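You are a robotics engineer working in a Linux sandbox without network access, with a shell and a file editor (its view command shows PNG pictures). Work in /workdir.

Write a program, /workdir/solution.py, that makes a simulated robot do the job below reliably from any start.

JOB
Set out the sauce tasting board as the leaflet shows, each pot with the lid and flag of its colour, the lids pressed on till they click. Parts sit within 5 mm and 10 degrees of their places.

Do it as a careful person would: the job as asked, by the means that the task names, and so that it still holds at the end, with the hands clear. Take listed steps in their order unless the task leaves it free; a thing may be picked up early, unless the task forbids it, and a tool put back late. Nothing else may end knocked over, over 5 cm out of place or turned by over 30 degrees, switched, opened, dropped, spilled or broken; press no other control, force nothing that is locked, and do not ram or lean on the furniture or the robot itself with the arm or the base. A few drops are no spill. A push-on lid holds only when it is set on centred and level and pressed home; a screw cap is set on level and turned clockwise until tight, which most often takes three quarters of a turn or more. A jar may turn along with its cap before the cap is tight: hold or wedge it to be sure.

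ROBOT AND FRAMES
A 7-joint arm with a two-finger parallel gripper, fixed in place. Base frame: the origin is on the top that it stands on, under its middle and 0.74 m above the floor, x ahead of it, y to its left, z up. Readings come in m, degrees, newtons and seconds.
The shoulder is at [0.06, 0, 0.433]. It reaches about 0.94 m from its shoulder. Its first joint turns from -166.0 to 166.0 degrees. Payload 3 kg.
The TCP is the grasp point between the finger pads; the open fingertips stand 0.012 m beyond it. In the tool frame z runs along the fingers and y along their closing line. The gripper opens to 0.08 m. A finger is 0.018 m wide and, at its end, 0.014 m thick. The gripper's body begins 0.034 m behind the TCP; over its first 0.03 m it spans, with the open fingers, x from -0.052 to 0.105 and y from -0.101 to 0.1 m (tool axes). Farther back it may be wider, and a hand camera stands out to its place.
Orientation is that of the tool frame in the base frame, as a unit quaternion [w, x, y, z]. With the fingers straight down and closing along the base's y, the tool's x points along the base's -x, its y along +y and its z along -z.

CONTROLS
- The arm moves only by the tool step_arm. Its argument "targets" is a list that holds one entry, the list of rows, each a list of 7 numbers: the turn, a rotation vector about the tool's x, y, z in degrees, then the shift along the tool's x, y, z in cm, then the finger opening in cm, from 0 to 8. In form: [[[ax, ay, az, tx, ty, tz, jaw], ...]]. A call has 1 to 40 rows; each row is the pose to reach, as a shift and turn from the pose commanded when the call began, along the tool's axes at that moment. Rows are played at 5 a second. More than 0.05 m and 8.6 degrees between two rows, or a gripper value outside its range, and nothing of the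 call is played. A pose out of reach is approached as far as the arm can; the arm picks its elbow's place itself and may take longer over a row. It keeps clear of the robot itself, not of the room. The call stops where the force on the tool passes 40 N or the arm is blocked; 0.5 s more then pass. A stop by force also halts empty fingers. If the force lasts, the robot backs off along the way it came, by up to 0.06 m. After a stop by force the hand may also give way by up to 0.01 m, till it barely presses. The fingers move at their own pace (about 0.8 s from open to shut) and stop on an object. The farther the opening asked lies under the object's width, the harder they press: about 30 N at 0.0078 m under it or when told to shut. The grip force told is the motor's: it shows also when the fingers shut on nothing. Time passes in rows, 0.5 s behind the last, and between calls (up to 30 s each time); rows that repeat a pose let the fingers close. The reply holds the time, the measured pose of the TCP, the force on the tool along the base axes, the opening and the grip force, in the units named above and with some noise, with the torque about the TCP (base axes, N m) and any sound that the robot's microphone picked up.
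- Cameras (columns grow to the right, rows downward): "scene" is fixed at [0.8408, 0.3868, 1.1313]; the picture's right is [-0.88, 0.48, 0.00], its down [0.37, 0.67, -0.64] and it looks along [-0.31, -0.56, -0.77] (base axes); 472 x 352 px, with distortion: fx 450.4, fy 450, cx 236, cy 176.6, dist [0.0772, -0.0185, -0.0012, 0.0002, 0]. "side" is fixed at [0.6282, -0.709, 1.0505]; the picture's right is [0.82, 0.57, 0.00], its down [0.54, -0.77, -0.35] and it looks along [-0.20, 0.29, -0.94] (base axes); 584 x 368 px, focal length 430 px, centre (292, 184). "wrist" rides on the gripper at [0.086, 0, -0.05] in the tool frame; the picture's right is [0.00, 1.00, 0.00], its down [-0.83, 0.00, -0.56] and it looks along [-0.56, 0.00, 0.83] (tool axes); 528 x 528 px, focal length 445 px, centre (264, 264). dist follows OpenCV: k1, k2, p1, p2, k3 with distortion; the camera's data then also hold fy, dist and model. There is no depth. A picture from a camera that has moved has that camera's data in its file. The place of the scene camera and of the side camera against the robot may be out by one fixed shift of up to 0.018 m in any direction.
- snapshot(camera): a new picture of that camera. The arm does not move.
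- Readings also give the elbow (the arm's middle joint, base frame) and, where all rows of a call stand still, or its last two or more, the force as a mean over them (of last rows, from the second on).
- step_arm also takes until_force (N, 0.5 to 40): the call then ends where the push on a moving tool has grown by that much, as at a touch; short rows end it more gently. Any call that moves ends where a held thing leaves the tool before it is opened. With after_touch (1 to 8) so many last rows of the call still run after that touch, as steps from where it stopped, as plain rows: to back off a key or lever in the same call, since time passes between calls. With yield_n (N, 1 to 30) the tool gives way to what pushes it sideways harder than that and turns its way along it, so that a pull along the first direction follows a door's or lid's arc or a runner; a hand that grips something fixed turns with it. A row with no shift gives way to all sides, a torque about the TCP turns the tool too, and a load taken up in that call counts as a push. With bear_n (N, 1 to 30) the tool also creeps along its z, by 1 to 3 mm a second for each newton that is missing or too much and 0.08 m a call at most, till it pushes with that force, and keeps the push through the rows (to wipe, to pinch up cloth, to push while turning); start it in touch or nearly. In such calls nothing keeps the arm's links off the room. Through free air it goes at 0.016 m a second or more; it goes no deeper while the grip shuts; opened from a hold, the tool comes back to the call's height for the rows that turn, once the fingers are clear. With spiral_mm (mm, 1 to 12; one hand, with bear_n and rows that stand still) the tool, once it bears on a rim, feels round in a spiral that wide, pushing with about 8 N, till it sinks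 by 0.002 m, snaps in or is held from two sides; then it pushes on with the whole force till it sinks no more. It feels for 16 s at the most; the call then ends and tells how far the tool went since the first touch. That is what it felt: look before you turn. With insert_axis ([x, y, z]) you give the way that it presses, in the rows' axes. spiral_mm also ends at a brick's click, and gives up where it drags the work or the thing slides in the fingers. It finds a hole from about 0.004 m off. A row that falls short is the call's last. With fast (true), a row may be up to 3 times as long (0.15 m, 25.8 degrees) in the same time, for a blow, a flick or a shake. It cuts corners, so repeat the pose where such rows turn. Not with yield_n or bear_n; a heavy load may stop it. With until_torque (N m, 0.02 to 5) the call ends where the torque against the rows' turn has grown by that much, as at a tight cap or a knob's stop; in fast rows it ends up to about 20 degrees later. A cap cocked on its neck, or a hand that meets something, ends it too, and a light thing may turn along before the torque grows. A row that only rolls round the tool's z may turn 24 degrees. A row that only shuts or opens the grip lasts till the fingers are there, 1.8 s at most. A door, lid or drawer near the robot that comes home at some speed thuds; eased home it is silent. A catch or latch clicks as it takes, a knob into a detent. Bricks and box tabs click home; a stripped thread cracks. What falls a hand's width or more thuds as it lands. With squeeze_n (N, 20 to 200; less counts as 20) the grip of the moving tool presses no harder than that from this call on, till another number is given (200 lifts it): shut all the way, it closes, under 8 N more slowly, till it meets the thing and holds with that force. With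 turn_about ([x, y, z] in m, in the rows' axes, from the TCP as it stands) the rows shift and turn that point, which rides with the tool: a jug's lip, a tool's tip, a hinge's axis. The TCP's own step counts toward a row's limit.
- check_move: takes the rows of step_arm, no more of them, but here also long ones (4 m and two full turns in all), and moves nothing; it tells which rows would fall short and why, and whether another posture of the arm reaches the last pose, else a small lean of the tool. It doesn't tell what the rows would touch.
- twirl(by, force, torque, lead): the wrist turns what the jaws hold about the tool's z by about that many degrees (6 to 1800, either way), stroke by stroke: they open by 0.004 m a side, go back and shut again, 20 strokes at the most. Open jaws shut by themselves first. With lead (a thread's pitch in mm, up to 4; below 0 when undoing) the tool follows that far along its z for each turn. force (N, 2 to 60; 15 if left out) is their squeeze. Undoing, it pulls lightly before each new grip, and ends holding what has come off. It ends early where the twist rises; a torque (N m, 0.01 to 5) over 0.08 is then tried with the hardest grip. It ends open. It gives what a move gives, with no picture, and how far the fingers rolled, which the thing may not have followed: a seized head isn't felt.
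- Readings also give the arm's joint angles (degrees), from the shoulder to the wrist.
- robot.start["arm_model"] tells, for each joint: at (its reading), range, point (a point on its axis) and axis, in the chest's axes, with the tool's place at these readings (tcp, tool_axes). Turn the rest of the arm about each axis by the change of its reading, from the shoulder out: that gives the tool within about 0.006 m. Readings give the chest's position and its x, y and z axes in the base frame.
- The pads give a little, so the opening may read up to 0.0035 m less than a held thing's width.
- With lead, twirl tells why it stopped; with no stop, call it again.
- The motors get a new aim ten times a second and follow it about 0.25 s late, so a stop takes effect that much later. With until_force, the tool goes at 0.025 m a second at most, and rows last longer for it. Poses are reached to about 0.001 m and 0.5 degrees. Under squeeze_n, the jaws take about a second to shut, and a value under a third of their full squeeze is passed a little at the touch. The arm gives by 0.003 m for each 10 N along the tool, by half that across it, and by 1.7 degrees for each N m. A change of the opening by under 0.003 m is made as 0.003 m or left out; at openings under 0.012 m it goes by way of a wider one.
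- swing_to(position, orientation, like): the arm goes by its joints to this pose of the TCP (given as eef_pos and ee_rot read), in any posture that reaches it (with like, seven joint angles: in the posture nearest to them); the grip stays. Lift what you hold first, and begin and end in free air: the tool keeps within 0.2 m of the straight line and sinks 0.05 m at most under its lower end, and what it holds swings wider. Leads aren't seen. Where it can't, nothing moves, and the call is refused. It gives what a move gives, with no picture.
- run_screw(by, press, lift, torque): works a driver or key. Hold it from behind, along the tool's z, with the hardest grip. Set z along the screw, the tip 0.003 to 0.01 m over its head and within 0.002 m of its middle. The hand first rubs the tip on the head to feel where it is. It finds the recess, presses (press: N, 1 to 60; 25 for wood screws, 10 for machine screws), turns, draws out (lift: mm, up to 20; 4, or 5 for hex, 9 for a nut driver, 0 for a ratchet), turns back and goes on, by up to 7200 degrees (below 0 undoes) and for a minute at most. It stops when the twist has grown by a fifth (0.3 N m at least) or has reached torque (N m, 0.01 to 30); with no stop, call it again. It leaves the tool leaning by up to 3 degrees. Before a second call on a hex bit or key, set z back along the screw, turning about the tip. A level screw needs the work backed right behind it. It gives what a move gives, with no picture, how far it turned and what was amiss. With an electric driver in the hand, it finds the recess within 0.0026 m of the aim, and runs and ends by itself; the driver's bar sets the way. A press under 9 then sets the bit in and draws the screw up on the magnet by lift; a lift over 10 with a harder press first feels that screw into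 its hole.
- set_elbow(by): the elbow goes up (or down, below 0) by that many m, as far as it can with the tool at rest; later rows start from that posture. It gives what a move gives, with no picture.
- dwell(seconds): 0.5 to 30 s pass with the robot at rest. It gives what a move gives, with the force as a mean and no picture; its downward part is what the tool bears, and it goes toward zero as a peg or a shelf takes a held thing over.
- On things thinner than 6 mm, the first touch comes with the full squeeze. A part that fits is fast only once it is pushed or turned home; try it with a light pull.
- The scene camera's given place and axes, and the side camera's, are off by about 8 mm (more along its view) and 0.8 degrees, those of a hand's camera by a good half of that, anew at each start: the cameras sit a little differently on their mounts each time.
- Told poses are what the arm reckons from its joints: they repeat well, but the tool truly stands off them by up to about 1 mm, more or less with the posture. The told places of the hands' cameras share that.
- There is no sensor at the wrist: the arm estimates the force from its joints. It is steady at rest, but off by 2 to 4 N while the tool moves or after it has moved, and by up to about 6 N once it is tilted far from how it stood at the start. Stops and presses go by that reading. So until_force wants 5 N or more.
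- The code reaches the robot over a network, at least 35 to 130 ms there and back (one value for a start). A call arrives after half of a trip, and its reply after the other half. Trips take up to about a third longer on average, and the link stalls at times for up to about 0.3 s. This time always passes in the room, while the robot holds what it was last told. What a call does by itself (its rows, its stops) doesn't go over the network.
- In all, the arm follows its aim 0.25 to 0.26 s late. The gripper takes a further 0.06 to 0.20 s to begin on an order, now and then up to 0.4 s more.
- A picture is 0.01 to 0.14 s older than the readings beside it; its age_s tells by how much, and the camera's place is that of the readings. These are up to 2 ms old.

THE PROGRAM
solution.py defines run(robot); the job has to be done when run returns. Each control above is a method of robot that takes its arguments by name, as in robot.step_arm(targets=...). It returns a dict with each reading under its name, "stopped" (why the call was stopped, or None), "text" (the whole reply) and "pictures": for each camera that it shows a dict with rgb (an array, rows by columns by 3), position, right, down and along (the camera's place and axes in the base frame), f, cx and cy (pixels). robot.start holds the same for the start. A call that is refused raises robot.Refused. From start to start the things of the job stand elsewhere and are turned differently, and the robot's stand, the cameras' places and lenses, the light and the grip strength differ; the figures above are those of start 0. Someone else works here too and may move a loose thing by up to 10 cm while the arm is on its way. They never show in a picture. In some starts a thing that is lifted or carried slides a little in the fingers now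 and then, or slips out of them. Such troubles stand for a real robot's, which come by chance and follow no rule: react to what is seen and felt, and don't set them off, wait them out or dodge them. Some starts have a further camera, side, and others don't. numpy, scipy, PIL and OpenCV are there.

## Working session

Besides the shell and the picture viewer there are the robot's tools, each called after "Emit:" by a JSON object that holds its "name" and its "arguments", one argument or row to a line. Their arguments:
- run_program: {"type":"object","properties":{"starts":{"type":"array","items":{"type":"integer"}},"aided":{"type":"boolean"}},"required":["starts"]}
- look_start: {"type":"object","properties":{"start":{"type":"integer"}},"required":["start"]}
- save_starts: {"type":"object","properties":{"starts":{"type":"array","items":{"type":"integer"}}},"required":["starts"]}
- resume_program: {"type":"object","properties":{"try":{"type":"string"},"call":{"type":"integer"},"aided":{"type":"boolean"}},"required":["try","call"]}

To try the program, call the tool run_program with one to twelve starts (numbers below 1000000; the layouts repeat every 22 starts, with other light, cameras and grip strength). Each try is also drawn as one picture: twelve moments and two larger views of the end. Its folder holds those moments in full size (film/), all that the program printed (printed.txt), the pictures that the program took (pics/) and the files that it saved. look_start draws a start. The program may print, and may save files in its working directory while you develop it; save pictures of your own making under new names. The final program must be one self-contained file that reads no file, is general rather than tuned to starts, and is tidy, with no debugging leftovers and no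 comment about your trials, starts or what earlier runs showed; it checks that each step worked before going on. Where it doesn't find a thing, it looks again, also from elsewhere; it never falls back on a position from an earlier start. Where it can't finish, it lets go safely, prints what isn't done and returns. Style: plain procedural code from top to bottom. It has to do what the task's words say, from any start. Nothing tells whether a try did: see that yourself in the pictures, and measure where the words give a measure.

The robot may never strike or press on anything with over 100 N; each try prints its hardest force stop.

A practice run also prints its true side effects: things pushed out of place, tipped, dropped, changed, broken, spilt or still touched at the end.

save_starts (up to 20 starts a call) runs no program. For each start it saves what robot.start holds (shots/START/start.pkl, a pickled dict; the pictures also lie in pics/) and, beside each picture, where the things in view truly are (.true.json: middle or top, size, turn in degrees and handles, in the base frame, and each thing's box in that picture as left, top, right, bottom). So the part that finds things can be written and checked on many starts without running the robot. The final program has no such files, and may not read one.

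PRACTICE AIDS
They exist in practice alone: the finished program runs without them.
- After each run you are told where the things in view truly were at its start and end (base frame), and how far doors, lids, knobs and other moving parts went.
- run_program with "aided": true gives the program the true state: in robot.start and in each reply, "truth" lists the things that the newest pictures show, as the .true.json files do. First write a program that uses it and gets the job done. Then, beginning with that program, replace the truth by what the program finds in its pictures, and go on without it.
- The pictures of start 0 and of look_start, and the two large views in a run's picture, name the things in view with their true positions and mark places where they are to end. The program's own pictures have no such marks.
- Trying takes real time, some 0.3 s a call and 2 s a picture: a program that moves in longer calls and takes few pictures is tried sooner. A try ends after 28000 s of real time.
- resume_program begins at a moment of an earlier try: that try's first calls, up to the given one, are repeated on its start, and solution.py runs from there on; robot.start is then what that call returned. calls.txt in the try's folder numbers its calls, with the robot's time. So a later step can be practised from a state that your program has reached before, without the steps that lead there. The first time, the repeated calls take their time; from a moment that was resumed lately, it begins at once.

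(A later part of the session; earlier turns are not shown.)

```bash
cd /workdir && cat src/c_see.py src/d_parts.py
```

```text
# ---------------------------------------------------------------- pictures

TONE_MIX = np.array([[0.3, 1.5, 0.0], [0.5, -1.5, 1.5], [0.2, 0.0, -1.5]], np.float32)
HUES = {"red": (1, 6, 0.2, 0.7), "orange": (13, 6.5, 0.25, 0.9), "yellow": (59, 9, 0.2, 0.9), "green": (133, 30, 0.05, 0.4)}


def snap():
    """A picture of the hand camera, with the pose of the tool that took it."""
    picture, tool = S.robot.snapshot(camera="wrist")["pictures"]["wrist"], S.tool.copy()
    axes = np.array([picture["right"], picture["down"], picture["along"]]).T
    tool[:3, :3] = Rotation.from_matrix(axes @ LENS[:3, :3].T).as_matrix()
    rgb = cv2.GaussianBlur(picture["rgb"].astype(np.float32), (0, 0), 0.8)
    return SimpleNamespace(rgb=rgb, tone=np.sqrt(rgb + 4) @ TONE_MIX, tool=tool, width=S.reply["width"], maps={},
                           f=picture["f"], centre=np.array([picture["cx"], picture["cy"]]) - 0.5)


def look_at(target, heading, slant, away):
    """A picture of the target from the nearest direction that the arm can take, in a list; empty if there is none."""
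    tools, costs = [], []
    for swerve in range(-180, 180, 15):
        for tip in (0, -10, 10, -20, 20):
            tool = turn(z=heading + swerve) @ DOWN @ turn(y=34 - slant - tip)
            tools.append(shift(*target - apply(tool @ LENS, UP * away)) @ tool)
            costs.append((swerve / 60) ** 2 + (tip / 20) ** 2)
    costs, solids = 3 * postures(tools)[1] + costs, obstacles()
    S.jaw = S.jaw if S.held else 0.08
    for k in np.argsort(costs):
        if costs[k] < np.inf and gaps(apply(tools[k], hand(0.08)), solids).min() > 0.04:
            travel(tools[k])
            return [snap()]
    return []


def eye(view):
    return (view.tool @ S.lens)[:3, 3]


def project(view, points):
    local = apply(inv(view.tool @ S.lens), points)
    return view.centre + view.f * local[..., :2] / np.maximum(local[..., 2:], 1e-2)


def sample(image, pixels):
    sheet = pixels.reshape(-1, *pixels.shape[-2:]).astype(np.float32, copy=False)
    values = cv2.remap(image, sheet, None, cv2.INTER_LINEAR, borderMode=cv2.BORDER_REPLICATE)
    return values.reshape(pixels.shape[:-1] + image.shape[2:])


def set_masks(views, hides=lambda view, part: False):
    """Marks where each picture is hidden neither by the fingers nor by the parts that count as hiding."""
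    for view in views:
        bodies = [apply(view.tool, finger) for finger in fingers(view.width)]
        for part in S.parts:
            if part.pose is not None and hides(view, part):
                pose = view.tool @ inv(S.grip) if part is S.held else part.pose
                bodies += [apply(pose, body) for body in BODIES[part.kind] + [STICKS] * (part.kind == "cup")]
        mask = np.ones(view.rgb.shape[:2], np.float32)
        for body in bodies:
            cv2.fillConvexPoly(mask, cv2.convexHull(project(view, body).round().astype(np.int32)), 0)
        view.mask = cv2.erode(mask, np.ones((7, 7)), borderValue=0)


def likeness(view, colour):
    """How much each pixel looks like the colour. Glare and clear walls leave the hue in linear light unchanged."""
    if colour not in view.maps:
        level = np.log((cv2.GaussianBlur(view.rgb, (0, 0), 1) + 12) / (S.grey + 12))
        red, green, blue = np.exp(2.2 * level).transpose(2, 0, 1)
        hue, vivid = np.degrees(np.arctan2(green - blue, red - green)), np.ptp(level, axis=2)
        for name, (middle, spread, pale, full) in HUES.items():
            off = ((hue - middle) / spread) ** 2
            view.maps[name] = np.exp(-off * off) * np.sqrt(np.clip((vivid - pale) / (full - pale), 0, 1))
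        view.maps["black"] = np.clip(-1.2 - 3 * level[..., 1], 0, 1) * np.clip(1 + 12 * (level[..., 2] - level[..., 0]), 0, 1)
        view.maps["white"] = np.clip(5 * level[..., 2], 0, 1) * np.clip(2 - 10 * vivid, 0, 1)
    return view.maps[colour]


def agreement(views, colour, points):
    """The mean likeness of points in space over the pictures that show them, if two or more do."""
    total = sum(sample(np.dstack([likeness(view, colour) * view.mask, view.mask]), project(view, points)) for view in views)
    return total[..., 0] / (total[..., 1] + 0.7) * (total[..., 1] > 1.5)


def edge_map(view, blur):
    """Edge strength (up to 1) times cosine and sine of twice the edge's direction."""
    if blur not in view.maps:
        smooth, scale = cv2.GaussianBlur(view.tone, (0, 0), blur), np.hypot(blur, 1) / 8
        gx, gy = (cv2.Sobel(smooth, cv2.CV_32F, *order, scale=scale) for order in ((1, 0), (0, 1)))
        xx, xy, yy = (gx * gx).sum(2), (gx * gy).sum(2), (gy * gy).sum(2)
        view.maps[blur] = np.dstack([xx - yy, 2 * xy]) / (xx + yy + 0.04)[..., None]
    return view.maps[blur]


def doubled(normals):
    return np.c_[normals[:, 0] ** 2 - normals[:, 1] ** 2, 2 * normals[:, 0] * normals[:, 1]]


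# ---------------------------------------------------------------- fitting lines to edges

def loop_lines(corners, spacing):
    """Rows of point and direction along a closed line."""
    sides = np.roll(corners, -1, 0) - corners
    ends = np.cumsum(norm(sides, axis=1))
    count = max(8, int(ends[-1] / spacing))
    along = (np.arange(count) + 0.5) * ends[-1] / count
    k = np.searchsorted(ends, along)
    ways = unit(sides[k])
    return np.hstack([corners[k] + sides[k] - ways * (ends[k] - along)[:, None], ways])


def rectangle(half_x, half_y):
    return np.array([[1, 1, 0], [-1, 1, 0], [-1, -1, 0], [1, -1, 0]]) * [half_x, half_y, 0]


def drawn(view, pose, lines):
    """Where the lines fall in the picture, and their normals there."""
    pixels, ahead = project(view, apply(pose, [lines[:, :3], lines[:, :3] + 1e-4 * lines[:, 3:]]))
    return pixels, unit(ahead - pixels)[:, ::-1] * [1, -1]


def find_edges(view, pose, lines, reach):
    """For line points with an edge within reach: the point, the edge's pixel, and the normal weighted by its clearness."""
    pixels, normals = drawn(view, pose, lines)
    steps = np.arange(-reach - 2, reach + 2.1, 0.5)
    beside = (normals[:, ::-1] * [1, -1])[:, None, None] * np.array([-2, -0.7, 0.7, 2])[:, None]
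    spots = pixels[:, None, None] + normals[:, None, None] * steps[:, None, None] + beside
    profile = sample(view.tone, spots.reshape(len(lines), -1, 2)).reshape(len(lines), -1, 4, 3).mean(2)
    slope = norm(profile[:, 2:] - profile[:, :-2], axis=2)
    before, here, after, steps = slope[:, :-2], slope[:, 1:-1], slope[:, 2:], steps[2:-2]
    clear = here ** 2 / (here ** 2 + 0.02) * ((here >= before) & (here > after))
    best = np.arange(len(lines)), (clear * np.sqrt(here) * np.exp(-(steps / reach) ** 2)).argmax(1)
    fraction = (before - after)[best] / np.minimum((before - 2 * here + after)[best], -1e-6) / 4
    edges = pixels + (steps[best[1]] + np.clip(fraction, -0.25, 0.25))[:, None] * normals
    keep = (sample(view.mask, pixels) > 0.9) & (clear[best] > 0.15)
    return lines[keep, :3], edges[keep], (normals * clear[best][:, None])[keep]


def misses(views, pose, edges):
    return np.concatenate([((project(view, apply(pose, points)) - pixels) * normals).sum(1)
                           for view, (points, pixels, normals) in zip(views, edges)])


def settle(model, views, pose, pivot, slack, reaches=(5, 4, 3, 2, 1.5)):
    """Pulls the lines that model(view, pose) gives onto edges, moving about the pivot by some slack (mm, degrees)."""
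    values, stiff, start = np.zeros(6), 1 / np.array(slack, float) ** 2, inv(pivot) @ pose
    for reach in reaches:
        edges = [find_edges(view, pose, model(view, pose), reach) for view in views]
        for _ in range(2):
            left, *moved = (misses(views, pivot @ nudge(values + step) @ start, edges) for step in np.eye(7, 6, -1) * 0.01)
            slope, trust = (np.array(moved) - left) / 0.01, 0.5 / (1 + (3 * left / reach) ** 2)
            values -= np.linalg.solve(slope * trust @ slope.T + np.diag(stiff), slope * trust @ left + stiff * values)
        pose = pivot @ nudge(values) @ start
    return pose


def on_edges(model, views, pose):
    """From 0 to 1: how much of the model's visible lines lies on edges."""
    total, count = 0, 15
    for view in views:
        pixels, normals = drawn(view, pose, model(view, pose))
        seen = sample(view.mask, pixels)
        total += (sample(edge_map(view, 1.0), pixels) * doubled(normals)).sum(1) @ seen
        count += seen.sum()
    return total / count


def best_slide(view, pose, lines, slides):
    """The pose after the slide that lays most of the lines on edges, and how many points then match."""
    seen = sample(edge_map(view, 1.5) * view.mask[..., None], project(view, apply(pose, lines[:, :3]) + slides[:, None]))
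    match = (seen * doubled(drawn(view, pose, lines)[1])).sum((1, 2))
    return shift(*slides[match.argmax()]) @ pose, match.max()


def best_overlay(chart, cell, pattern, headings):
    """Lays pattern(turn) = (points, values) over a map, x down its rows; the best match and its pose from the corner."""
    best = (0, None)
    for heading in headings:
        points, values = pattern(turn(z=heading))
        cells = (points[:, :2] / cell).round().astype(int)
        stencil = np.zeros((*np.ptp(cells, axis=0) + 1, *chart.shape[2:]), np.float32)
        np.add.at(stencil, tuple((cells - cells.min(0)).T), values)
        _, match, _, at = cv2.minMaxLoc(cv2.matchTemplate(chart, stencil, cv2.TM_CCORR))
        best = max(best, (match, shift(*(at[::-1] - cells.min(0)) * cell) @ turn(z=heading)), key=first_item)
    return best


def sheet_of(corner, rows, columns, cell, z):
    """The points of a map that starts at the corner's pose."""
    x, y = np.indices((rows, columns)) * cell
    return apply(corner, np.dstack([x, y, np.full_like(x, z)]))


# ---------------------------------------------------------------- the board and the leaflet

BOARD_LINES = np.vstack(
    [loop_lines(rectangle(0.08, 0.17), 0.005)]
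    + [loop_lines(ring(0.0222) + [POT_ROW, y, 0], 0.003) for y in COLUMN.values()]
    + [loop_lines(rectangle(0.0022, 0.0053) + [FLAG_ROW, y, 0], 0.0015) for y in COLUMN.values()]
    + [loop_lines(ring(0.02) + [CUP_ROW, y, 0], 0.003) for y in CUP_COLUMN.values()]
    + [loop_lines(ring(0.0043) + [x, y, 0], 0.0015) for y in HANDLE_COLUMN for x in (-0.04, 0.04)]
) + [0, 0, BOARD_TOP, 0, 0, 0]


def board_model(view, pose):
    return BOARD_LINES


def spot_board(centre, headings):
    """Looks down on a spot and searches the picture for the board's pattern of wells."""
    views = look_at(centre, np.degrees(np.arctan2(centre[1], centre[0])), 8, 0.62)
    set_masks(views, lambda view, part: part is S.held)
    for view in views:
        corner = shift(*centre[:2] - 0.51)
        pixels = project(view, sheet_of(corner, 341, 341, 0.003, BOARD_TOP))
        edges = edge_map(SimpleNamespace(tone=sample(view.tone, pixels), maps={}), 0.8) * sample(view.mask, pixels)[..., None]
        match, pose = best_overlay(edges / len(BOARD_LINES), 0.003, lambda spin: (
            apply(spin, BOARD_LINES[:, :3]), -doubled(apply(spin, BOARD_LINES[:, 3:])[:, 1::-1])), headings)
        if pose is not None:
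            return match, corner @ pose
    return 0, None


def calibrate(views):
    """Fits the camera's seat on the hand and the board's pose to pictures from several sides."""
    set_masks(views)
    slid = [best_slide(view, S.board, BOARD_LINES[::3], grid(-0.03, 0.03, -0.03, 0.03, -0.012, 0.012, 0.003)) for view in views]
    views = [view for view, (_, match) in zip(views, slid) if match > 40]
    guesses = [pose for pose, match in slid if match > 40]
    board, values = S.board, np.zeros(10)
    if len(views) < 3:
        return False

    def errors(values):
        S.lens = LENS @ nudge(values)
        S.board = board @ nudge([*values[6:9], 0, 0, values[9]])
        return np.r_[misses(views, S.board, edges), values[:3] * 0.03, values[3:6] * 0.3, np.full(100, 0.4 * values[8])]

    for reach in (5, 4, 2, 1.5):
        edges = [find_edges(view, guess, BOARD_LINES, reach) for view, guess in zip(views, guesses)]
        values = least_squares(errors, values, loss="soft_l1", f_scale=reach / 5).x
        errors(values)
        guesses = [S.board] * len(views)
    return on_edges(board_model, views, S.board) > 0.5


def see_board(views, pivot):
    """The board's pose as these pictures show it, or None if it is not about where it was."""
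    set_masks(views, lambda view, part: True)
    slid = max((best_slide(view, S.board, BOARD_LINES[::2], grid(-0.009, 0.009, -0.009, 0.009, 0, 0, 0.001))[::-1]
                for view in views), key=first_item)[1]
    poses = [settle(board_model, views, pose, pivot, [3, 3, 1.5, 0.1, 0.1, 1], (7, 5, 3, 2, 1.5)) for pose in (S.board, slid)]
    match, pose = max(((on_edges(board_model, views, pose), pose) for pose in poses), key=first_item)
    return pose if match > 0.35 else None


def mat_grey(views):
    """The colour that the grey mat has in these pictures."""
    points = apply(S.station, grid(0.09, 0.14, -0.37, 0.37, MAT_TOP, MAT_TOP, 0.01))
    seen = np.vstack([sample(np.dstack([view.rgb, view.mask]), project(view, points)) for view in views])
    return np.median(seen[seen[:, 3] > 0.9, :3], axis=0)


def leaflet_solid(views):
    """The room that the leaning leaflet takes up; if it is not seen, all of the table behind the mat."""
    set_masks(views)
    corner = S.station @ shift(-0.5, -0.7)
    white = agreement(views, "white", sheet_of(corner, 125, 350, 0.004, 0.005))
    points = grid(-0.02, 0.02, -0.23, 0.23, 0, 0, 0.004)
    signs = np.where((points[:, 0] < 0) & (np.abs(points[:, 1]) < 0.21), 2, -2) / len(points)
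    match, foot = best_overlay(white, 0.004, lambda spin: (apply(spin, points), signs), range(-40, 41))
    if match < 0.25:
        return solid(S.station, -0.5, -0.16, -0.3, 0.3, 0, 0.27)
    return solid(corner @ foot @ turn(y=-30), -0.15, 0.006, -0.218, 0.218, -0.01, 0.31)


# ---------------------------------------------------------------- finding the parts

LEAST_FIT = {"pot": 0.48, "lid": 0.75, "cup": 0.58, "flag": 0.58, "handle": 0.55}


def rim_lines(radius, z, outward, upward):
    lines = loop_lines(ring(radius, z), 0.0025)
    return np.c_[lines, outward * lines[:, :2] / radius, np.full(len(lines), upward)]


# Rims and corners that show only from close by: rows of point, direction and the side that they are seen from.
DETAILS = {"pot": np.vstack([rim_lines(0.0255, 0.042, 0, 1), rim_lines(0.0243, 0.042, 0, 1)]),
           "lid": np.zeros((0, 9)),
           "cup": np.vstack([rim_lines(0.023, 0.06, 1, 0), rim_lines(0.021, 0.06, 1, 0)]),
           "flag": np.array([[x, side * y, z, 1, 0, 0, 0, side * out, up] for x in np.linspace(-0.001, 0.001, 6) for side in (1, -1)
                             for y, z, out, up in ((0.0044, 0.0009, 1, -0.25), (0.0044, 0.0009, 1, -0.3), (0.0178, 0.0562, 1, 0),
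                                                   (0.0178, 0.0798, 1, 0), (0.0178, 0.0798, 0, 1))]),
           "handle": np.vstack([rim_lines(0.007, 0.052 * end, 0, end) for end in (1, -1)]) @ np.kron(np.eye(3), BAR[:3, :3].T)
           + 0.064 * np.eye(9)[2]}


def outline(view, kind, pose, spacing=0.003, floor=-1.0):
    """The part's visible outline and rims in its own frame, less what is sunk under the floor."""
    def around(body):
        hull = cv2.convexHull(project(view, apply(pose, body)).astype(np.float32), returnPoints=False)
        return loop_lines(body[hull[:, 0]], spacing)

    main, *others = map(around, BODIES[kind])
    pixels, normals = drawn(view, pose, main)
    others = [lines[(drawn(view, pose, lines)[0] @ normals.T - (pixels * normals).sum(1)).max(1) > 2] for lines in others]
    seen_from, details = apply(inv(pose), eye(view)), DETAILS[kind]
    if kind in ROUND:
        foot, top = RIMS[kind]
        others += [around(top)] if seen_from[2] > top[0, 2] else [around(foot)] if seen_from[2] < 0 else []
    if norm(seen_from) < 0.25:
        others.append(details[((seen_from - details[:, :3]) * details[:, 6:]).sum(1) > 0, :6])
    lines = np.vstack([main, *others])
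    heights = apply(pose, lines[:, :3])[:, 2]
    return lines[heights >= min(floor, np.median(heights))]


def part_model(kind, pose=None):
    """A model for settle. Given a pose, it leaves out what a well, slot or rack hides there."""
    floor = -1.0
    if pose is not None and tilt(pose) < 15:
        floor = max([-1.0] + [2 * body.half[2] - 1 for body in supports()[2:] if distance(pose[:3, 3], body) < -0.004])
    return lambda view, at: outline(view, kind, at, 0.0025, floor)


def showing(views, point):
    """The pictures that show the point, the nearest first."""
    views = [view for view in views if sample(view.mask, project(view, point + ring(0.015, 0, 6))).mean() > 0.45]
    return sorted(views, key=lambda view: norm(eye(view) - point))


def ball(reach, step):
    points = grid(-reach, reach, -reach, reach, -reach, reach, 1.001 * step)
    return points[norm(points, axis=1) < reach + step / 2]


def rough_poses(part, views, poses, slides, step, count):
    """The slid poses whose outlines fit edges and colour best and that are not sunk in the table."""
    centre = heart(part.kind, poses[0])
    match = np.array([-9.0 * (apply(pose, FILLING[part.kind])[:, 2].min() + slides[:, 2] < -0.005) for pose in poses])
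    for view in views:
        moves = (project(view, centre + slides) - project(view, centre)).astype(np.float32)[:, None]
        blur = max(1.0, round(0.4 * step * view.f / norm(centre - eye(view))))
        like = cv2.GaussianBlur(likeness(view, part.colour), (0, 0), 1.5 * blur)
        borders = [cv2.Sobel(like, cv2.CV_32F, *order, scale=-0.4 * blur) for order in ((1, 0), (0, 1))]
        cues = np.dstack([edge_map(view, blur), *borders]) * view.mask[..., None]
        for k, pose in enumerate(poses):
            pixels, normals = drawn(view, pose, outline(view, part.kind, pose, 0.007))
            seen = sample(cues, pixels.astype(np.float32) + moves).reshape(len(slides), -1)
            match[k] += seen @ np.c_[doubled(normals), normals].astype(np.float32).ravel() / len(pixels)
    best = []
    while len(best) < count and match.max() > -np.inf:
        k, at = np.unravel_index(match.argmax(), match.shape)
        best.append(shift(*slides[at]) @ poses[k])
        match[k, norm(slides - slides[at], axis=1) < 0.013] = -np.inf
    return best


def fitness(part, views, pose):
    """How far the fit at this pose exceeds the least that is believed: by edges, colour and resting on something."""
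    core = apply(pose, (UP * HEART[part.kind] + FILLING[part.kind][:3 * len(BODIES[part.kind][0])]) / 2)
    colour = np.mean([sample(likeness(view, part.colour), project(view, core)).mean() for view in views])
    table, mat, *others = gaps(apply(pose, FILLING[part.kind]), obstacles(but=part))
    resting = min(table, mat) > -0.006 and min(table, mat, *others) < 0.006
    return on_edges(part_model(part.kind, pose), views, pose) * min(1, colour / 0.12) * resting - LEAST_FIT[part.kind]


def mask_all_before(part, centre, views):
    set_masks(views, lambda view, other: other is not part and (
        other is S.held or norm(heart(other.kind, other.pose) - eye(view)) < norm(centre - eye(view))))


def fit(part, views, poses, reach):
    """The fitness of the best pose near any of the given ones, and that pose."""
    centre = heart(part.kind, poses[0])
    mask_all_before(part, centre, views)
    views, best = showing(views, centre)[:6], (-1, None)
    if len(views) < 2:
        return best
    poses = rough_poses(part, views[:4], poses, ball(reach, 0.006), 0.006, 24)
    for pose in rough_poses(part, views, poses, ball(0.006, 0.002), 0.002, 7):
        slack = [5, 5, 5, 15, 15, 0.1 if part.kind in ROUND else 15]
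        pose = settle(part_model(part.kind, pose), views, pose, pose @ shift(z=HEART[part.kind]), slack)
        best = max(best, (fitness(part, views, pose), pose), key=first_item)
    return best


def attitudes(kind, leans=range(0, 181, 18)):
    """Ways that a part may stand or lie, at most 18 degrees apart."""
    return [turn(z=heading) @ turn(y=lean) @ turn(z=roll) for lean in leans
            for heading in np.linspace(0, 360, 1 + int(20 * np.sin(np.radians(lean)) ** 0.6), endpoint=False)
            for roll in ([0] if kind in ROUND else range(0, 180, 30))]


def usual_attitudes(kind):
    """Upright, tipped by the mat's edge or on its side; flags and handles as a rack holds them."""
    leans = {"pot": (0, 20, 82), "lid": (0, 10, 20), "cup": (0, 18, 86)}
    return attitudes(kind, leans[kind]) if kind in ROUND else [stood_up(S.station)]


def colour_spots(views, colour):
    """Places where the pictures agree on a colour, the clearest first."""
    set_masks(views)
    space = np.array([sheet_of(S.station @ shift(-0.32, -0.66), 125, 265, 0.005, z) for z in np.arange(0.002, 0.11, 0.006)])
    agreed = ndimage.gaussian_filter(agreement(views, colour, space) ** 2, 1.5)
    peaks = (agreed == ndimage.maximum_filter(agreed, 7)) & (agreed > 0.01)
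    return space[peaks][np.argsort(-agreed[peaks])]


def believe(part, pose):
    """Notes a part's pose: upright if nearly so, and resting on what is just under it."""
    if tilt(pose) < 4:
        pose = shift(*heart(part.kind, pose)) @ stood_up(pose) @ shift(z=-HEART[part.kind])
    near = [gap for gap in gaps(apply(pose, FILLING[part.kind]), supports()) if abs(gap) < 0.004]
    part.pose = shift(z=-min(near, default=0)) @ pose
    part.hints = [heart(part.kind, part.pose)]
    twin = partner(part, part.kind)
    if twin and apart(part.pose, S.board @ twin.place) < 0.01 and not in_place(twin):
        part.place, twin.place = twin.place, part.place


def find_by_colour(part, views, spots, turns):
    """Tries the part at the spots that nothing known accounts for, and at its place. Near misses are kept as hints."""
    known, fits = obstacles()[len(supports()):], []
    for spot in [spot for spot in spots if gaps(spot[None], known).min() > 0.004][:7] + [heart(part.kind, S.board @ part.place)]:
        fits.append(fit(part, views, [shift(*spot) @ spin @ shift(z=-HEART[part.kind]) for spin in turns], 0.036))
        if fits[-1][0] > 0.1:
            break
    fits.sort(key=first_item, reverse=True)
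    part.hints = [heart(part.kind, pose) for score, pose in fits[:3] if score > -0.3]
    if fits and fits[0][0] > 0:
        believe(part, fits[0][1])


def find_parts(views):
    """Brings what is known of the parts up to date with pictures from several sides."""
    spots = {}
    for ways in (usual_attitudes, attitudes):
        for part in sorted(S.parts, key=lambda part: "lid cup flag handle pot".index(part.kind)):
            set_masks(views)
            shown = part.pose is not None and len(showing(views, heart(part.kind, part.pose))) > 2
            if ways is usual_attitudes and shown and not covered(part):
                score, pose = fit(part, views, [part.pose], 0.006)
                if score > -0.1 * in_place(part):
                    believe(part, pose)
                elif pose is not None:
                    part.pose = None
            if part.pose is None:
                if part.colour not in spots:
                    spots[part.colour] = colour_spots(views, part.colour)
                find_by_colour(part, views, spots[part.colour], ways(part.kind))


def covered(part):
    lids = [other.pose for other in S.parts if other.kind == "lid" and other.pose is not None]
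    return part.kind == "pot" and any(norm(heart("lid", pose) - heart("pot", part.pose)) < 0.032 for pose in lids)


def confirm(part):
    """Takes one close picture and refines the part's pose. If it does not show there, the part counts as lost,
    unless pictures from several sides have already answered that doubt."""
    views, centre = [snap()], heart(part.kind, part.pose)
    mask_all_before(part, centre, views)
    leant, slides = [part.pose], grid(-0.007, 0.007, -0.007, 0.007, 0, 0, 0.001)
    if part.kind == "handle" and tilt(part.pose) < 15 or part.kind == "flag" and in_place(part):
        leans = grid(-7, 7, 0, 0, 0, 0, 1) if part.kind == "handle" else grid(-4, 4, -4, 4, 0, 0, 1)
        leant, slides = [part.pose @ turn(*lean) for lean in leans], slides[norm(slides, axis=1) < 0.0015]
    poses = [part.pose] + rough_poses(part, views, leant, slides, 0.001, 1)
    slack = [1.5, 1.5, 0.3, 0.5, 0.5, 0.1 if part.kind in ROUND and tilt(part.pose) < 45 else 2]
    poses = [settle(part_model(part.kind, pose), views, pose, shift(*centre), slack) for pose in poses]
    score, pose = max(((on_edges(part_model(part.kind, pose), views, pose), pose) for pose in poses), key=first_item)
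    S.dbg = score - LEAST_FIT[part.kind]
    if score > LEAST_FIT[part.kind] - 0.045:
        believe(part, pose)
    elif part.doubted is None or norm(part.doubted - centre) > 0.004:
        part.pose, part.doubted = None, centre
    return part.pose is not None


def see_held(view):
    """Fits how the held part sits in the fingers, in which it may have slid, swung or rolled. False if nothing fits."""
    part, tool = S.held, view.tool
    pose, model = tool @ inv(S.grip), part_model(part.kind)
    ray = unit(heart(part.kind, pose) - eye(view))
    pivot = tool @ turn(y=np.degrees(np.arctan2(S.grip[2, 0], S.grip[2, 2])))
    by_leg = abs(S.grip[0, 1]) > 0.7 and part.kind == "handle"
    rolls_about = UP if by_leg else np.array([part.kind in ("handle", "lid"), 0, 0])
    slides = apply(np.c_[np.cross(ray, tool[:3, 1]), tool[:3, 1], np.zeros((3, 2))], grid(-0.012, 0.012, -0.001, 0.001, 0, 0, 0.001))
    slack, fits = [1.5, 0.7, 1.5, *3 * rolls_about + [0.7, 1.5, 0.3]], []
    set_masks([view])

    def try_from(start):
        fitted = settle(model, [view], start, pivot, slack)
        change, match = inv(tool) @ fitted @ S.grip, on_edges(model, [view], fitted)
        fits.append((match - 4 * norm(change[:3, 3]) - min(0.15, 0.008 * norm(rotvec(change))), match, fitted))

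    try_from(pose)
    for swings in ([0], range(-24, 25, 3)):
        moved = [shift(*ray * depth) @ pivot @ turn(y=swing) @ turn(*rolls_about * roll) @ inv(pivot) @ pose
                 for depth in np.arange(-0.009, 0.01, 0.0015) for swing in swings
                 for roll in (range(-12, 13, 2) if rolls_about.any() and abs(swing) < 7 else [0])]
        for start in rough_poses(part, [view], moved, slides, 0.001, 2):
            try_from(start)
    merit, match, fitted = max(fits, key=first_item)
    S.dbg = match, [round(float(a[0]), 2) for a in fits]
    if merit > 0.3:
        S.grip = inv(fitted) @ tool
        if part.kind == "flag" and abs(S.grip[0, 1]) > 0.7 and tilt(pose) < 20:
            correct_height(pose[2, 3] - fitted[2, 3])
    return match > LEAST_FIT[part.kind] - 0.2


def correct_height(rise):
    """Moves the held part's believed foot up along the line of sight, the one way that a picture hardly tells."""
    pose = S.tool @ inv(S.grip)
    sight = unit((S.tool @ S.lens)[:3, 3] - pose[:3, 3])
    S.grip = inv(shift(*(sight / sight[2] if sight[2] > 0.5 else UP) * rise) @ pose) @ S.tool


def in_place(part):
    if part.pose is None:
        return False
    off = inv(S.board @ part.place) @ part.pose
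    twist = 0 if part.kind in ROUND else np.degrees(np.arcsin(min(1, abs(off[1, 0]))))
    middle = UP * FILLING[part.kind][:, 2].max() / 2
    return norm(apply(off, middle) - middle) < 0.0045 and max(tilt(off), twist) < 9


def survey_views():
    """Pictures of the whole mat and the table around it, from three sides."""
    views, heading = [], rotvec(S.station)[2]
    for side, slant, stops in ((-100, 25, (-0.3, 0, 0.28)), (0, 12, (0.28, 0, -0.3)), (100, 25, (-0.3, 0, 0.28))):
        for y in stops:
            views += look_at(apply(S.station, [0.05, y, 0.02]), heading + side, slant + 8 * (y == 0), 0.48 if y else 0.42)
    return views


def views_around(point):
    heading = np.degrees(np.arctan2(point[1], point[0]))
    return [view for side, slant in ((-100, 25), (0, 15), (100, 25)) for view in look_at(point, heading + side, slant, 0.36)]
```

```bash
cd /workdir && cat src/f_plan.py src/g_job.py
```

```text
# ---------------------------------------------------------------- choosing a grip

def grip_sites(kind, fine):
    """Where the fingers can close on a part, and how far the hand may lean there.

    back: the grasp point stays that far short. thin: the part's axis along which the fingertips have only that much room.
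    """
    def site(pivot, width, leans, cost=0.0, back=0.0, thin=None):
        return SimpleNamespace(pivot=pivot, width=width, leans=leans, cost=cost, back=back, thin=thin)

    if kind == "pot":
        usual = [site(shift(z=0.034), 0.051, (0, 135)), site(shift(z=0.043), 0.051, (0, 60), 1)]
        further = [site(shift(z=z), 0.051, (0, 135), 2, 0.006) for z in (0.028, 0.038)]
    elif kind == "cup":
        usual = [site(shift(z=0.057), 0.046, (0, 70)), site(shift(z=0.047), 0.046, (0, 140), 1, 0.002)]
        further = [site(shift(z=z), 0.046, (0, 150), 2, 0.006) for z in (0.02, 0.032, 0.047)]
    elif kind == "lid":
        usual = [site(shift(z=0.006), 0.058, (0, 35), thin=(2, 0.0045))]
        further = [site(shift(z=0.009), 0.058, (0, 45), 2, thin=(2, 0.0045))]
    elif kind == "flag":
        usual = [site(shift(z=0.069) @ turn(z=90), 0.004, (0, 70))]
        usual += [site(shift(z=0.06), 0.035, (30, 65), 3, thin=(0, 0.001))]
        further = [site(shift(z=0.067), 0.035, (80, 100), 3, thin=(0, 0.001))]
    else:
        legs = [shift(x, 0, 0.032) @ turn(z=90) for x in (-0.04, 0.04)]
        usual = [site(shift(z=0.064) @ turn(x=roll), 0.013, (0, 0)) for roll in range(-48, 49, 6)]
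        usual += [site(shift(z=0.064) @ turn(x=roll), 0.013, (1, 25), 2.5, 0.002) for roll in range(-48, 49, 12)]
        usual += [site(leg, 0.008, (36, 70), 4, thin=(1, 0.004)) for leg in legs]
        further = [site(shift(x, 0, 0.064) @ turn(x=roll), 0.013, (0, 30), 4, 0.007)
                   for x in (-0.022, 0, 0.022) for roll in range(-120, 121, 15)]
        further += [site(leg, 0.008, (71, 120), 4, thin=(1, 0.004)) for leg in legs]
    return usual + further * fine


def ways_to_grip(kind, fine):
    """The tool at each site, leant about its closing line and drawn back until the part clears the palm.

    blind: the cost of the camera seeing the held part too nearly along its axis to line it up.
    """
    ways = []
    for site in grip_sites(kind, fine):
        for lean in range(-144, 145, 6 if fine else 12):
            if not site.leans[0] <= abs(lean) <= site.leans[1]:
                continue
            pose, back = site.pivot @ DOWN @ turn(y=lean), site.back
            if site.thin:
                axis, room = site.thin
                back = 0.012 + (0.009 * abs(pose[axis, 0]) - room) / abs(pose[axis, 2])
            needed = -0.03 - apply(inv(pose), FILLING[kind])[:, 2].min()
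            pose = pose @ shift(z=-max(back, needed))
            blind = np.clip((35 if kind == "handle" else 26) - angle_between((pose @ LENS)[:3, 3], UP), 0, 10) * 0.8
            if needed < 0.0095:
                ways.append(SimpleNamespace(pose=pose, width=site.width, cost=site.cost, blind=blind, fine=fine,
                                            opening=site.width + (0.009 if fine and kind in ROUND else 0.013),
                                            flat=bool(site.thin) and kind != "lid"))
    return ways


def crowding(tool, joints, way, solids):
    """The cost of nearness to things, for the hand there and on its way in and out; inf if it would touch."""
    lifted = shift(z=0.05) @ tool
    stops = [tool, tool @ shift(z=-0.03), tool @ shift(z=-0.06), shift(z=0.025) @ tool, lifted, raised(lifted, 0.17)]
    tips = gaps(swept(np.vstack(fingers(way.opening)), stops[:2]), solids)
    if tips[:2].min() < 0 or tips.min() < -0.0015 * way.fine:
        return np.inf
    elbow, wrist = forward(joints[None])[1][0, [3, 5]]
    palm = min(gaps(swept(PALM, stops), solids).min(), gaps(np.linspace(wrist, elbow, 66), S.beside).min() - 0.05)
    if palm < 0.001:
        return np.inf
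    return 4 * max(0, 1 - tips[2:].min() / 0.005) ** 2 + 5 * max(0, 1 - palm / 0.016) ** 2


def holds(part, pose, ways):
    """For each way that works with the part at this pose: its cost, the way, and the best spin about the part's axis."""
    level = np.degrees(np.arctan2(pose[2, 1], pose[2, 0]))
    angles = level + np.arange(0, 360, 6 if ways[0].fine else 15) if part.kind in ROUND else (0, 180)
    spins, solids = np.array([turn(z=angle) for angle in angles]), obstacles(but=part)
    tools = np.array([pose @ spins @ way.pose for way in ways])
    leans = np.degrees(np.arccos(np.clip(-tools[..., 2, 2], -1, 1)))
    usable = (leans < 70) & (tools[..., 2, 0] > -0.6) & (np.abs(tools[..., 2, 1]) < 0.75)
    strains, joints = np.full(leans.shape, np.inf), np.zeros(leans.shape + (7,))
    if usable.any():
        joints[usable], strains[usable] = postures(tools[usable])
    extreme = (strains < np.inf) & (np.abs(joints[..., 3] - 115) > 35)
    if extreme.any():
        for drawn_back in (tools[extreme] @ shift(z=-0.06), shift(z=0.04) @ tools[extreme]):
            strains[extreme] += postures(drawn_back)[1] / 4
    costs = 3 * strains + (leans / 40) ** 2 + (2 * tools[..., 2, 1]) ** 2 + ((joints[..., 6] + 45) / 300) ** 2
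    costs += 2.5 * sum(norm((tools - failed) * [1, 1, 1, 20], axis=(2, 3)) < 0.5 for failed in S.failed)
    found = []
    for k, way in enumerate(ways):
        best = (np.inf, way, None)
        for i in np.argsort(costs[k]):
            if costs[k, i] < best[0]:
                cost = costs[k, i] + crowding(tools[k, i], joints[k, i], way, solids)
                best = min(best, (cost, way, spins[i]), key=first_item)
        found += [best] * (best[2] is not None)
    return found


def in_the_way(part, pose):
    """The other parts that take up the room of this one at that pose."""
    return [other for other in S.parts if other is not part and other.pose is not None and not in_place(other)
            and gaps(apply(pose, FILLING[part.kind]), part_solids(other.kind, other.pose)).min() < 0]


def plan_transfer(part, picks, stop=None):
    """The easiest of the picks with which the part can be put at the stop, else at its place; None if there is none."""
    final = stop is None
    target = S.board @ part.place if final else stop
    puts = holds(part, target, [way for _, way, _ in picks]) if picks and not in_the_way(part, target) else []
    return cheapest(SimpleNamespace(part=part, way=way, grip=spin @ way.pose, target=target @ last_spin @ inv(spin),
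                                    cost=way.cost + (way.blind if final else 4) + cost + last_cost, final=final)
                    for cost, way, spin in picks for last_cost, last_way, last_spin in puts if last_way is way)


def cheapest(plans):
    return min(filter(None, plans), key=lambda plan: plan.cost, default=None)


def free_spots(part, keep_off=SHOULDER):
    """Three roomy spots on the mat for the part that lie well within reach, if possible far from a point."""
    spots = apply(S.station, grid(MAT[0] + 0.04, MAT[1] - 0.05, MAT[2] + 0.04, MAT[3] - 0.04, MAT_TOP, MAT_TOP, 0.01))
    room = np.min([distance(spots + 0.004 * UP, body) for body in obstacles(but=part)[2:]], axis=0)
    awkward = (norm((spots - SHOULDER)[:, :2], axis=1) - 0.48) ** 2 + np.maximum(0, 0.18 - norm(spots - keep_off, axis=1))
    merit, best = np.where(room > 0.033, np.minimum(room, 0.085) - awkward, -np.inf), []
    while len(best) < 3 and merit.max() > -np.inf:
        best.append(spots[merit.argmax()])
        merit[norm(spots - best[-1], axis=1) < 0.09] = -np.inf
    return best


def plan_stopover(part, picks, spots):
    """A plan that stands the part on one of the spots, or else lays it there, so that it can be taken on from there."""
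    upright, ways = [np.eye(4)] * (part.kind in ROUND), ways_to_grip(part.kind, False)
    lying = [turn(z=heading) @ LYING[part.kind] for heading in range(0, 360, 30) if part.kind in LYING and tilt(part.pose) > 40]
    plans = []
    for attitudes in (upright, lying):
        for spot in spots:
            for attitude in attitudes:
                points = apply(attitude, FILLING[part.kind])
                stop = shift(*spot - [*(points.min(0) + points.max(0))[:2] / 2, points[:, 2].min()]) @ attitude
                clear = gaps(apply(stop, FILLING[part.kind]), obstacles(but=part)[2:]).min() > 0.004
                plan = clear and plan_transfer(part, picks, stop)
                later = holds(part, stop, ways) if plan else []
                standing = later and upright and attitudes is lying and plan_transfer(part, later, shift(*spot))
                onward = cheapest([plan_transfer(part, later), standing])
                if onward:
                    plan.cost += onward.cost
                    plans.append(plan)
            if plans and attitudes is lying:
                break
        if plans:
            break
    return cheapest(plans)


def plan_move(part, fine):
    """A plan that takes the part to its place, or a step nearer to it; None if there is none."""
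    picks = holds(part, part.pose, ways_to_grip(part.kind, fine))
    direct = plan_transfer(part, picks)
    if direct and direct.cost < 8 or not picks:
        return direct
    return cheapest([direct, plan_stopover(part, picks, free_spots(part))])


def plan_clearing(part):
    """A plan that sets aside the nearest pot, lid or cup that keeps the hand from the part."""
    centre = heart(part.kind, part.pose)
    loose = [(norm(heart(other.kind, other.pose) - centre), other) for other in S.parts
             if other is not part and other.kind in ROUND and other.pose is not None and not in_place(other)]
    for away, other in sorted(loose, key=first_item):
        plan = away < 0.14 and plan_stopover(other, holds(other, other.pose, ways_to_grip(other.kind, False)),
                                             free_spots(other, centre))
        if plan:
            return plan
    return None


# ---------------------------------------------------------------- picking and putting

SQUEEZE = {"pot": 20, "lid": 40, "cup": 20, "flag": 40, "handle": 60}
PUSH = {"pot": 10, "lid": 27, "cup": 10, "flag": 12, "handle": 14}
ASIDE = ((0, 0), (0, 0), (1, 0), (-1, 0), (0, 1), (0, -1), (2, 0), (-2, 0), (1, 1), (-1, -1), (1, -1), (-1, 1), (0, 2), (0, -2))


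def let_go(opening):
    """Opens the fingers where they are and draws them back."""
    S.held, S.aim = None, S.tool
    set_jaw(opening)
    move(S.aim @ shift(z=-0.06), 0.015)


def reach_for(plan):
    """Brings the open hand before the part, in a posture from which the arm can carry it all the way."""
    grasp, put, S.jaw = plan.part.pose @ plan.grip, plan.target @ plan.grip, plan.way.opening
    before = grasp @ shift(z=-0.06)
    if travel(before) and can_follow([grasp, *across(raised(grasp, 0.16), raised(put, 0.16)), put]):
        return True
    swing(before)
    return travel(before)


def pick(plan):
    """Takes the part up. False if it was not there or did not stay firmly in the fingers."""
    part = plan.part
    if not reach_for(plan) or not confirm(part):
        return False
    grasp = part.pose @ plan.grip
    if not feel([grasp @ shift(z=-0.04), grasp], 0.005, 9, 0.004):
        lose(part)
        let_go(plan.way.opening)
        return False
    if plan.way.flat:
        move(shift(z=-0.005) @ S.aim, 0.001, until_force=5)
    set_jaw(0, squeeze_n=SQUEEZE[part.kind])
    if not plan.way.width / 2 < S.reply["width"] < plan.way.width + 0.007:
        lose(part)
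        return False
    S.held, S.width = part, S.reply["width"]
    S.grip = plan.grip @ shift(*(inv(grasp) @ S.tool)[:3, 3] * [1, 0, 1])
    move(shift(z=0.04) @ S.aim, 0.01)
    if S.held and part.kind in ROUND and S.reply["width"] < S.width - 0.0015:
        feel([grasp], 0.005, 6, 0.02)
        lose(part)
    return S.held is part


def follow_board(pose):
    """Notes the board's pose, if it was seen; what is set out on it goes along."""
    if pose is not None:
        for part in list(filter(in_place, S.parts)):
            part.pose = pose @ inv(S.board) @ part.pose
        S.board = pose
    return pose is not None


def find_board_again():
    before = S.board
    follow_board(spot_board(before[:3, 3], rotvec(before)[2] + np.arange(-60, 61))[1])
    return follow_board(see_board(views_around(S.board[:3, 3]), S.board)) or not follow_board(before)


def line_up():
    """Fits the held part and the board to a new picture, and tells for each whether it showed."""
    view = snap()
    return see_held(view), follow_board(see_board([view], S.board @ S.held.place))


def insert(plan):
    """Lines the held part up with its place by eye and lowers it in. True once it has sunk all the way.

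    Where it lands on the rim it tries again: a lid or flag by feeling round, the others a little aside.
    """
    part, place = plan.part, inv(S.board) @ plan.target
    depth = POT_RIM - LID_SEAT if part.kind == "lid" else BOARD_TOP - WELL_FLOOR
    hover = 0.007 if part.kind in ROUND else 0.02
    stride = {"pot": 0.002, "cup": 0.002, "handle": 0.0013}.get(part.kind, 0.0007)

    def over(height):
        return shift(z=depth + height) @ S.board @ place @ S.grip

    def sunk():
        return over(0)[2, 3] - S.tool[2, 3]

    if not travel(over(0.03)) or not (line_up()[1] or find_board_again() and S.held and travel(over(0.03))):
        return False
    S.clicked = False
    for attempt, steps in enumerate(ASIDE):
        if feel([over(hover)], 0.005, 8, 0.003) and S.held:
            if not all(line_up()) and attempt > 1:
                return False
            aside = shift(*unit(S.tool[:2, :2].T).T @ steps * stride)
            feel([aside @ over(0.005), aside @ over(-depth - 0.008)], 0.002, 6, depth + 0.011)
            S.dbg = _log('peck', round(sunk() * 1000, 1))
            if S.held and sunk() < 0.004 and attempt > 1 and part.kind in ("lid", "flag"):
                play([S.aim] * 3, bear_n=10, spiral_mm=3.5, insert_axis=(-S.aim[2, :3]).tolist())
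                S.aim = S.tool
                S.dbg = _log('spiral', round(sunk() * 1000, 1))
            if sunk() > depth + 0.0065:
                return False
            if S.held and sunk() > 0.004 and (part.kind == "lid" or sunk() < depth - 0.001):
                move(shift(z=sunk() - depth - 0.0005 * PUSH[part.kind]) @ S.aim, 0.002, until_force=PUSH[part.kind])
                S.dbg = _log('push', round(sunk() * 1000, 1))
        part.pressed = part.pressed or S.clicked
        if not S.held or S.clicked or sunk() > 0.8 * depth:
            return S.held is part
        if sunk() < -0.002 or part.kind == "flag" and abs(sunk()) > 0.0015:
            correct_height(sunk())
    return False


def press_lid(lid):
    """Presses with shut fingers on the middle of a lid that lies on its pot."""
    way = SimpleNamespace(pose=shift(z=0.028) @ DOWN, opening=0, fine=False)
    for _, _, spin in holds(lid, lid.pose, [way]):
        S.jaw, S.clicked = 0, False
        if travel(lid.pose @ spin @ way.pose @ shift(z=-0.03)):
            feel([S.aim @ shift(z=0.055)], 0.003, PUSH["lid"] + 3, 0.025)
            lid.pressed = S.clicked
            let_go(0.015)
            confirm(lid)


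def set_down(plan):
    """Lowers the held part until it touches. True if it is still held then."""
    if not travel(shift(z=0.03) @ plan.target @ S.grip):
        return False
    if not plan.way.blind:
        see_held(snap())
    feel([shift(z=height) @ plan.target @ S.grip for height in (0.015, -0.035)], 0.003, 6, 0.04)
    return S.held is plan.part


def put_aside():
    """Stands the held part on a free spot of the mat and lets go of it."""
    part = S.held
    way = SimpleNamespace(pose=S.grip, opening=S.width + 0.013, cost=0, blind=0, fine=False)
    plan = cheapest(plan_transfer(part, [(0, way, np.eye(4))], shift(*spot)) for spot in free_spots(part))
    move(shift(z=0.03) @ S.aim, 0.01)
    if S.held and not (plan and set_down(plan)) and S.held:
        feel([shift(z=-S.aim[2, 3]) @ S.aim], 0.005, 6, 0.07)
    lose(part)
    let_go(S.reply["width"] + 0.013)


def carry_out(plan):
    """Moves the part as planned and checks it. Grips that failed are noted, so that others are preferred next time."""
    part, tools = plan.part, [plan.part.pose @ plan.grip, plan.target @ plan.grip]
    if pick(plan) and (insert if plan.final else set_down)(plan):
        believe(part, S.board @ part.place if plan.final else plan.target)
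        let_go(plan.way.opening)
        if confirm(part) and plan.final and not in_place(part):
            lose(part)
        if in_place(part) and not done(part):
            press_lid(part)
    elif S.held:
        S.failed += tools
        put_aside()
    else:
        S.failed += tools[:1]
        if S.jaw == 0:
            let_go(S.reply["width"] + 0.013)


# ---------------------------------------------------------------- the job

def find_station():
    """Finds the board, then from several sides the camera's true seat, the leaflet and the parts."""
    fixed = [picture for name, picture in S.robot.start["pictures"].items() if name != "wrist"]
    aims = [picture["position"] - picture["along"] * picture["position"][2] / picture["along"][2] for picture in fixed]
    for centre in aims + [apply(turn(z=bearing), [0.45, 0, 0]) for bearing in (-60, -20, 20, 60)]:
        match, pose = spot_board(centre, range(0, 360, 2))
        if match > 0.45:
            S.board = S.station = pose
            views = survey_views()
            if calibrate(views):
                S.station = shift(z=-S.board[2, 3]) @ S.board
                S.grey = mat_grey(views)
                S.beside = [solid(S.station, *TRAY), solid(S.station, *TRAY_FOOD), leaflet_solid(views)]
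                find_parts(views)
                return True
            S.lens = LENS
    return False


def look_over(views):
    if views:
        follow_board(see_board(views, S.board))
        find_parts(views)


def search(part):
    """Looks where the part may be, then over the whole table, then closely at what that hints at."""
    for everywhere in (False, True):
        if everywhere and part.pose is None:
            look_over(survey_views())
        for hint in part.hints:
            if part.pose is None:
                look_over(views_around(hint))


def done(part):
    return in_place(part) and (part.kind != "lid" or part.pressed)


def do_step(kind):
    """Sets out all parts of a kind, the easiest first. True if all of them are done."""
    parts = [part for part in S.parts if part.kind == kind]
    for _ in range(10 + len(parts)):
        for part in parts:
            search(part)
        todo = [part for part in parts if part.pose is not None and not done(part)
                and (kind != "lid" or in_place(partner(part, "pot")))]
        plan = (cheapest(plan_move(part, False) for part in todo) or cheapest(plan_move(part, True) for part in todo)
                or cheapest(map(plan_clearing, todo)))
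        if not plan:
            break
        carry_out(plan)
    return all(map(done, parts))


def set_out():
    """Takes the steps in their order, each only after the one before, then looks everything over and mends what is amiss."""
    for part in S.parts:
        search(part)
    for _ in range(3):
        all(map(do_step, ("pot", "lid", "flag", "cup", "handle")))
        look_over(survey_views())
        if all(map(done, S.parts)):
            return


def run(robot):
    S.robot, S.parts, S.held, S.jaw, S.clicked, S.failed = robot, kit(), None, 0.08, False, []
    S.lens, S.board, S.station, S.beside = LENS, np.eye(4), np.eye(4), []
    take_reading(robot.start)
    S.aim = S.tool
    try:
        move(raised(S.aim, 0.4), 0.04)
        if find_station():
            set_out()
        else:
            print("The board was not found.")
    except robot.Refused as refusal:
        print(f"A move was refused: {refusal}")
        if S.held:
            put_aside()
    left = [f"{part.colour} {part.kind}" for part in S.parts if not done(part)]
    print("Not done: " + ", ".join(left) if left else "The board is set out.")
```

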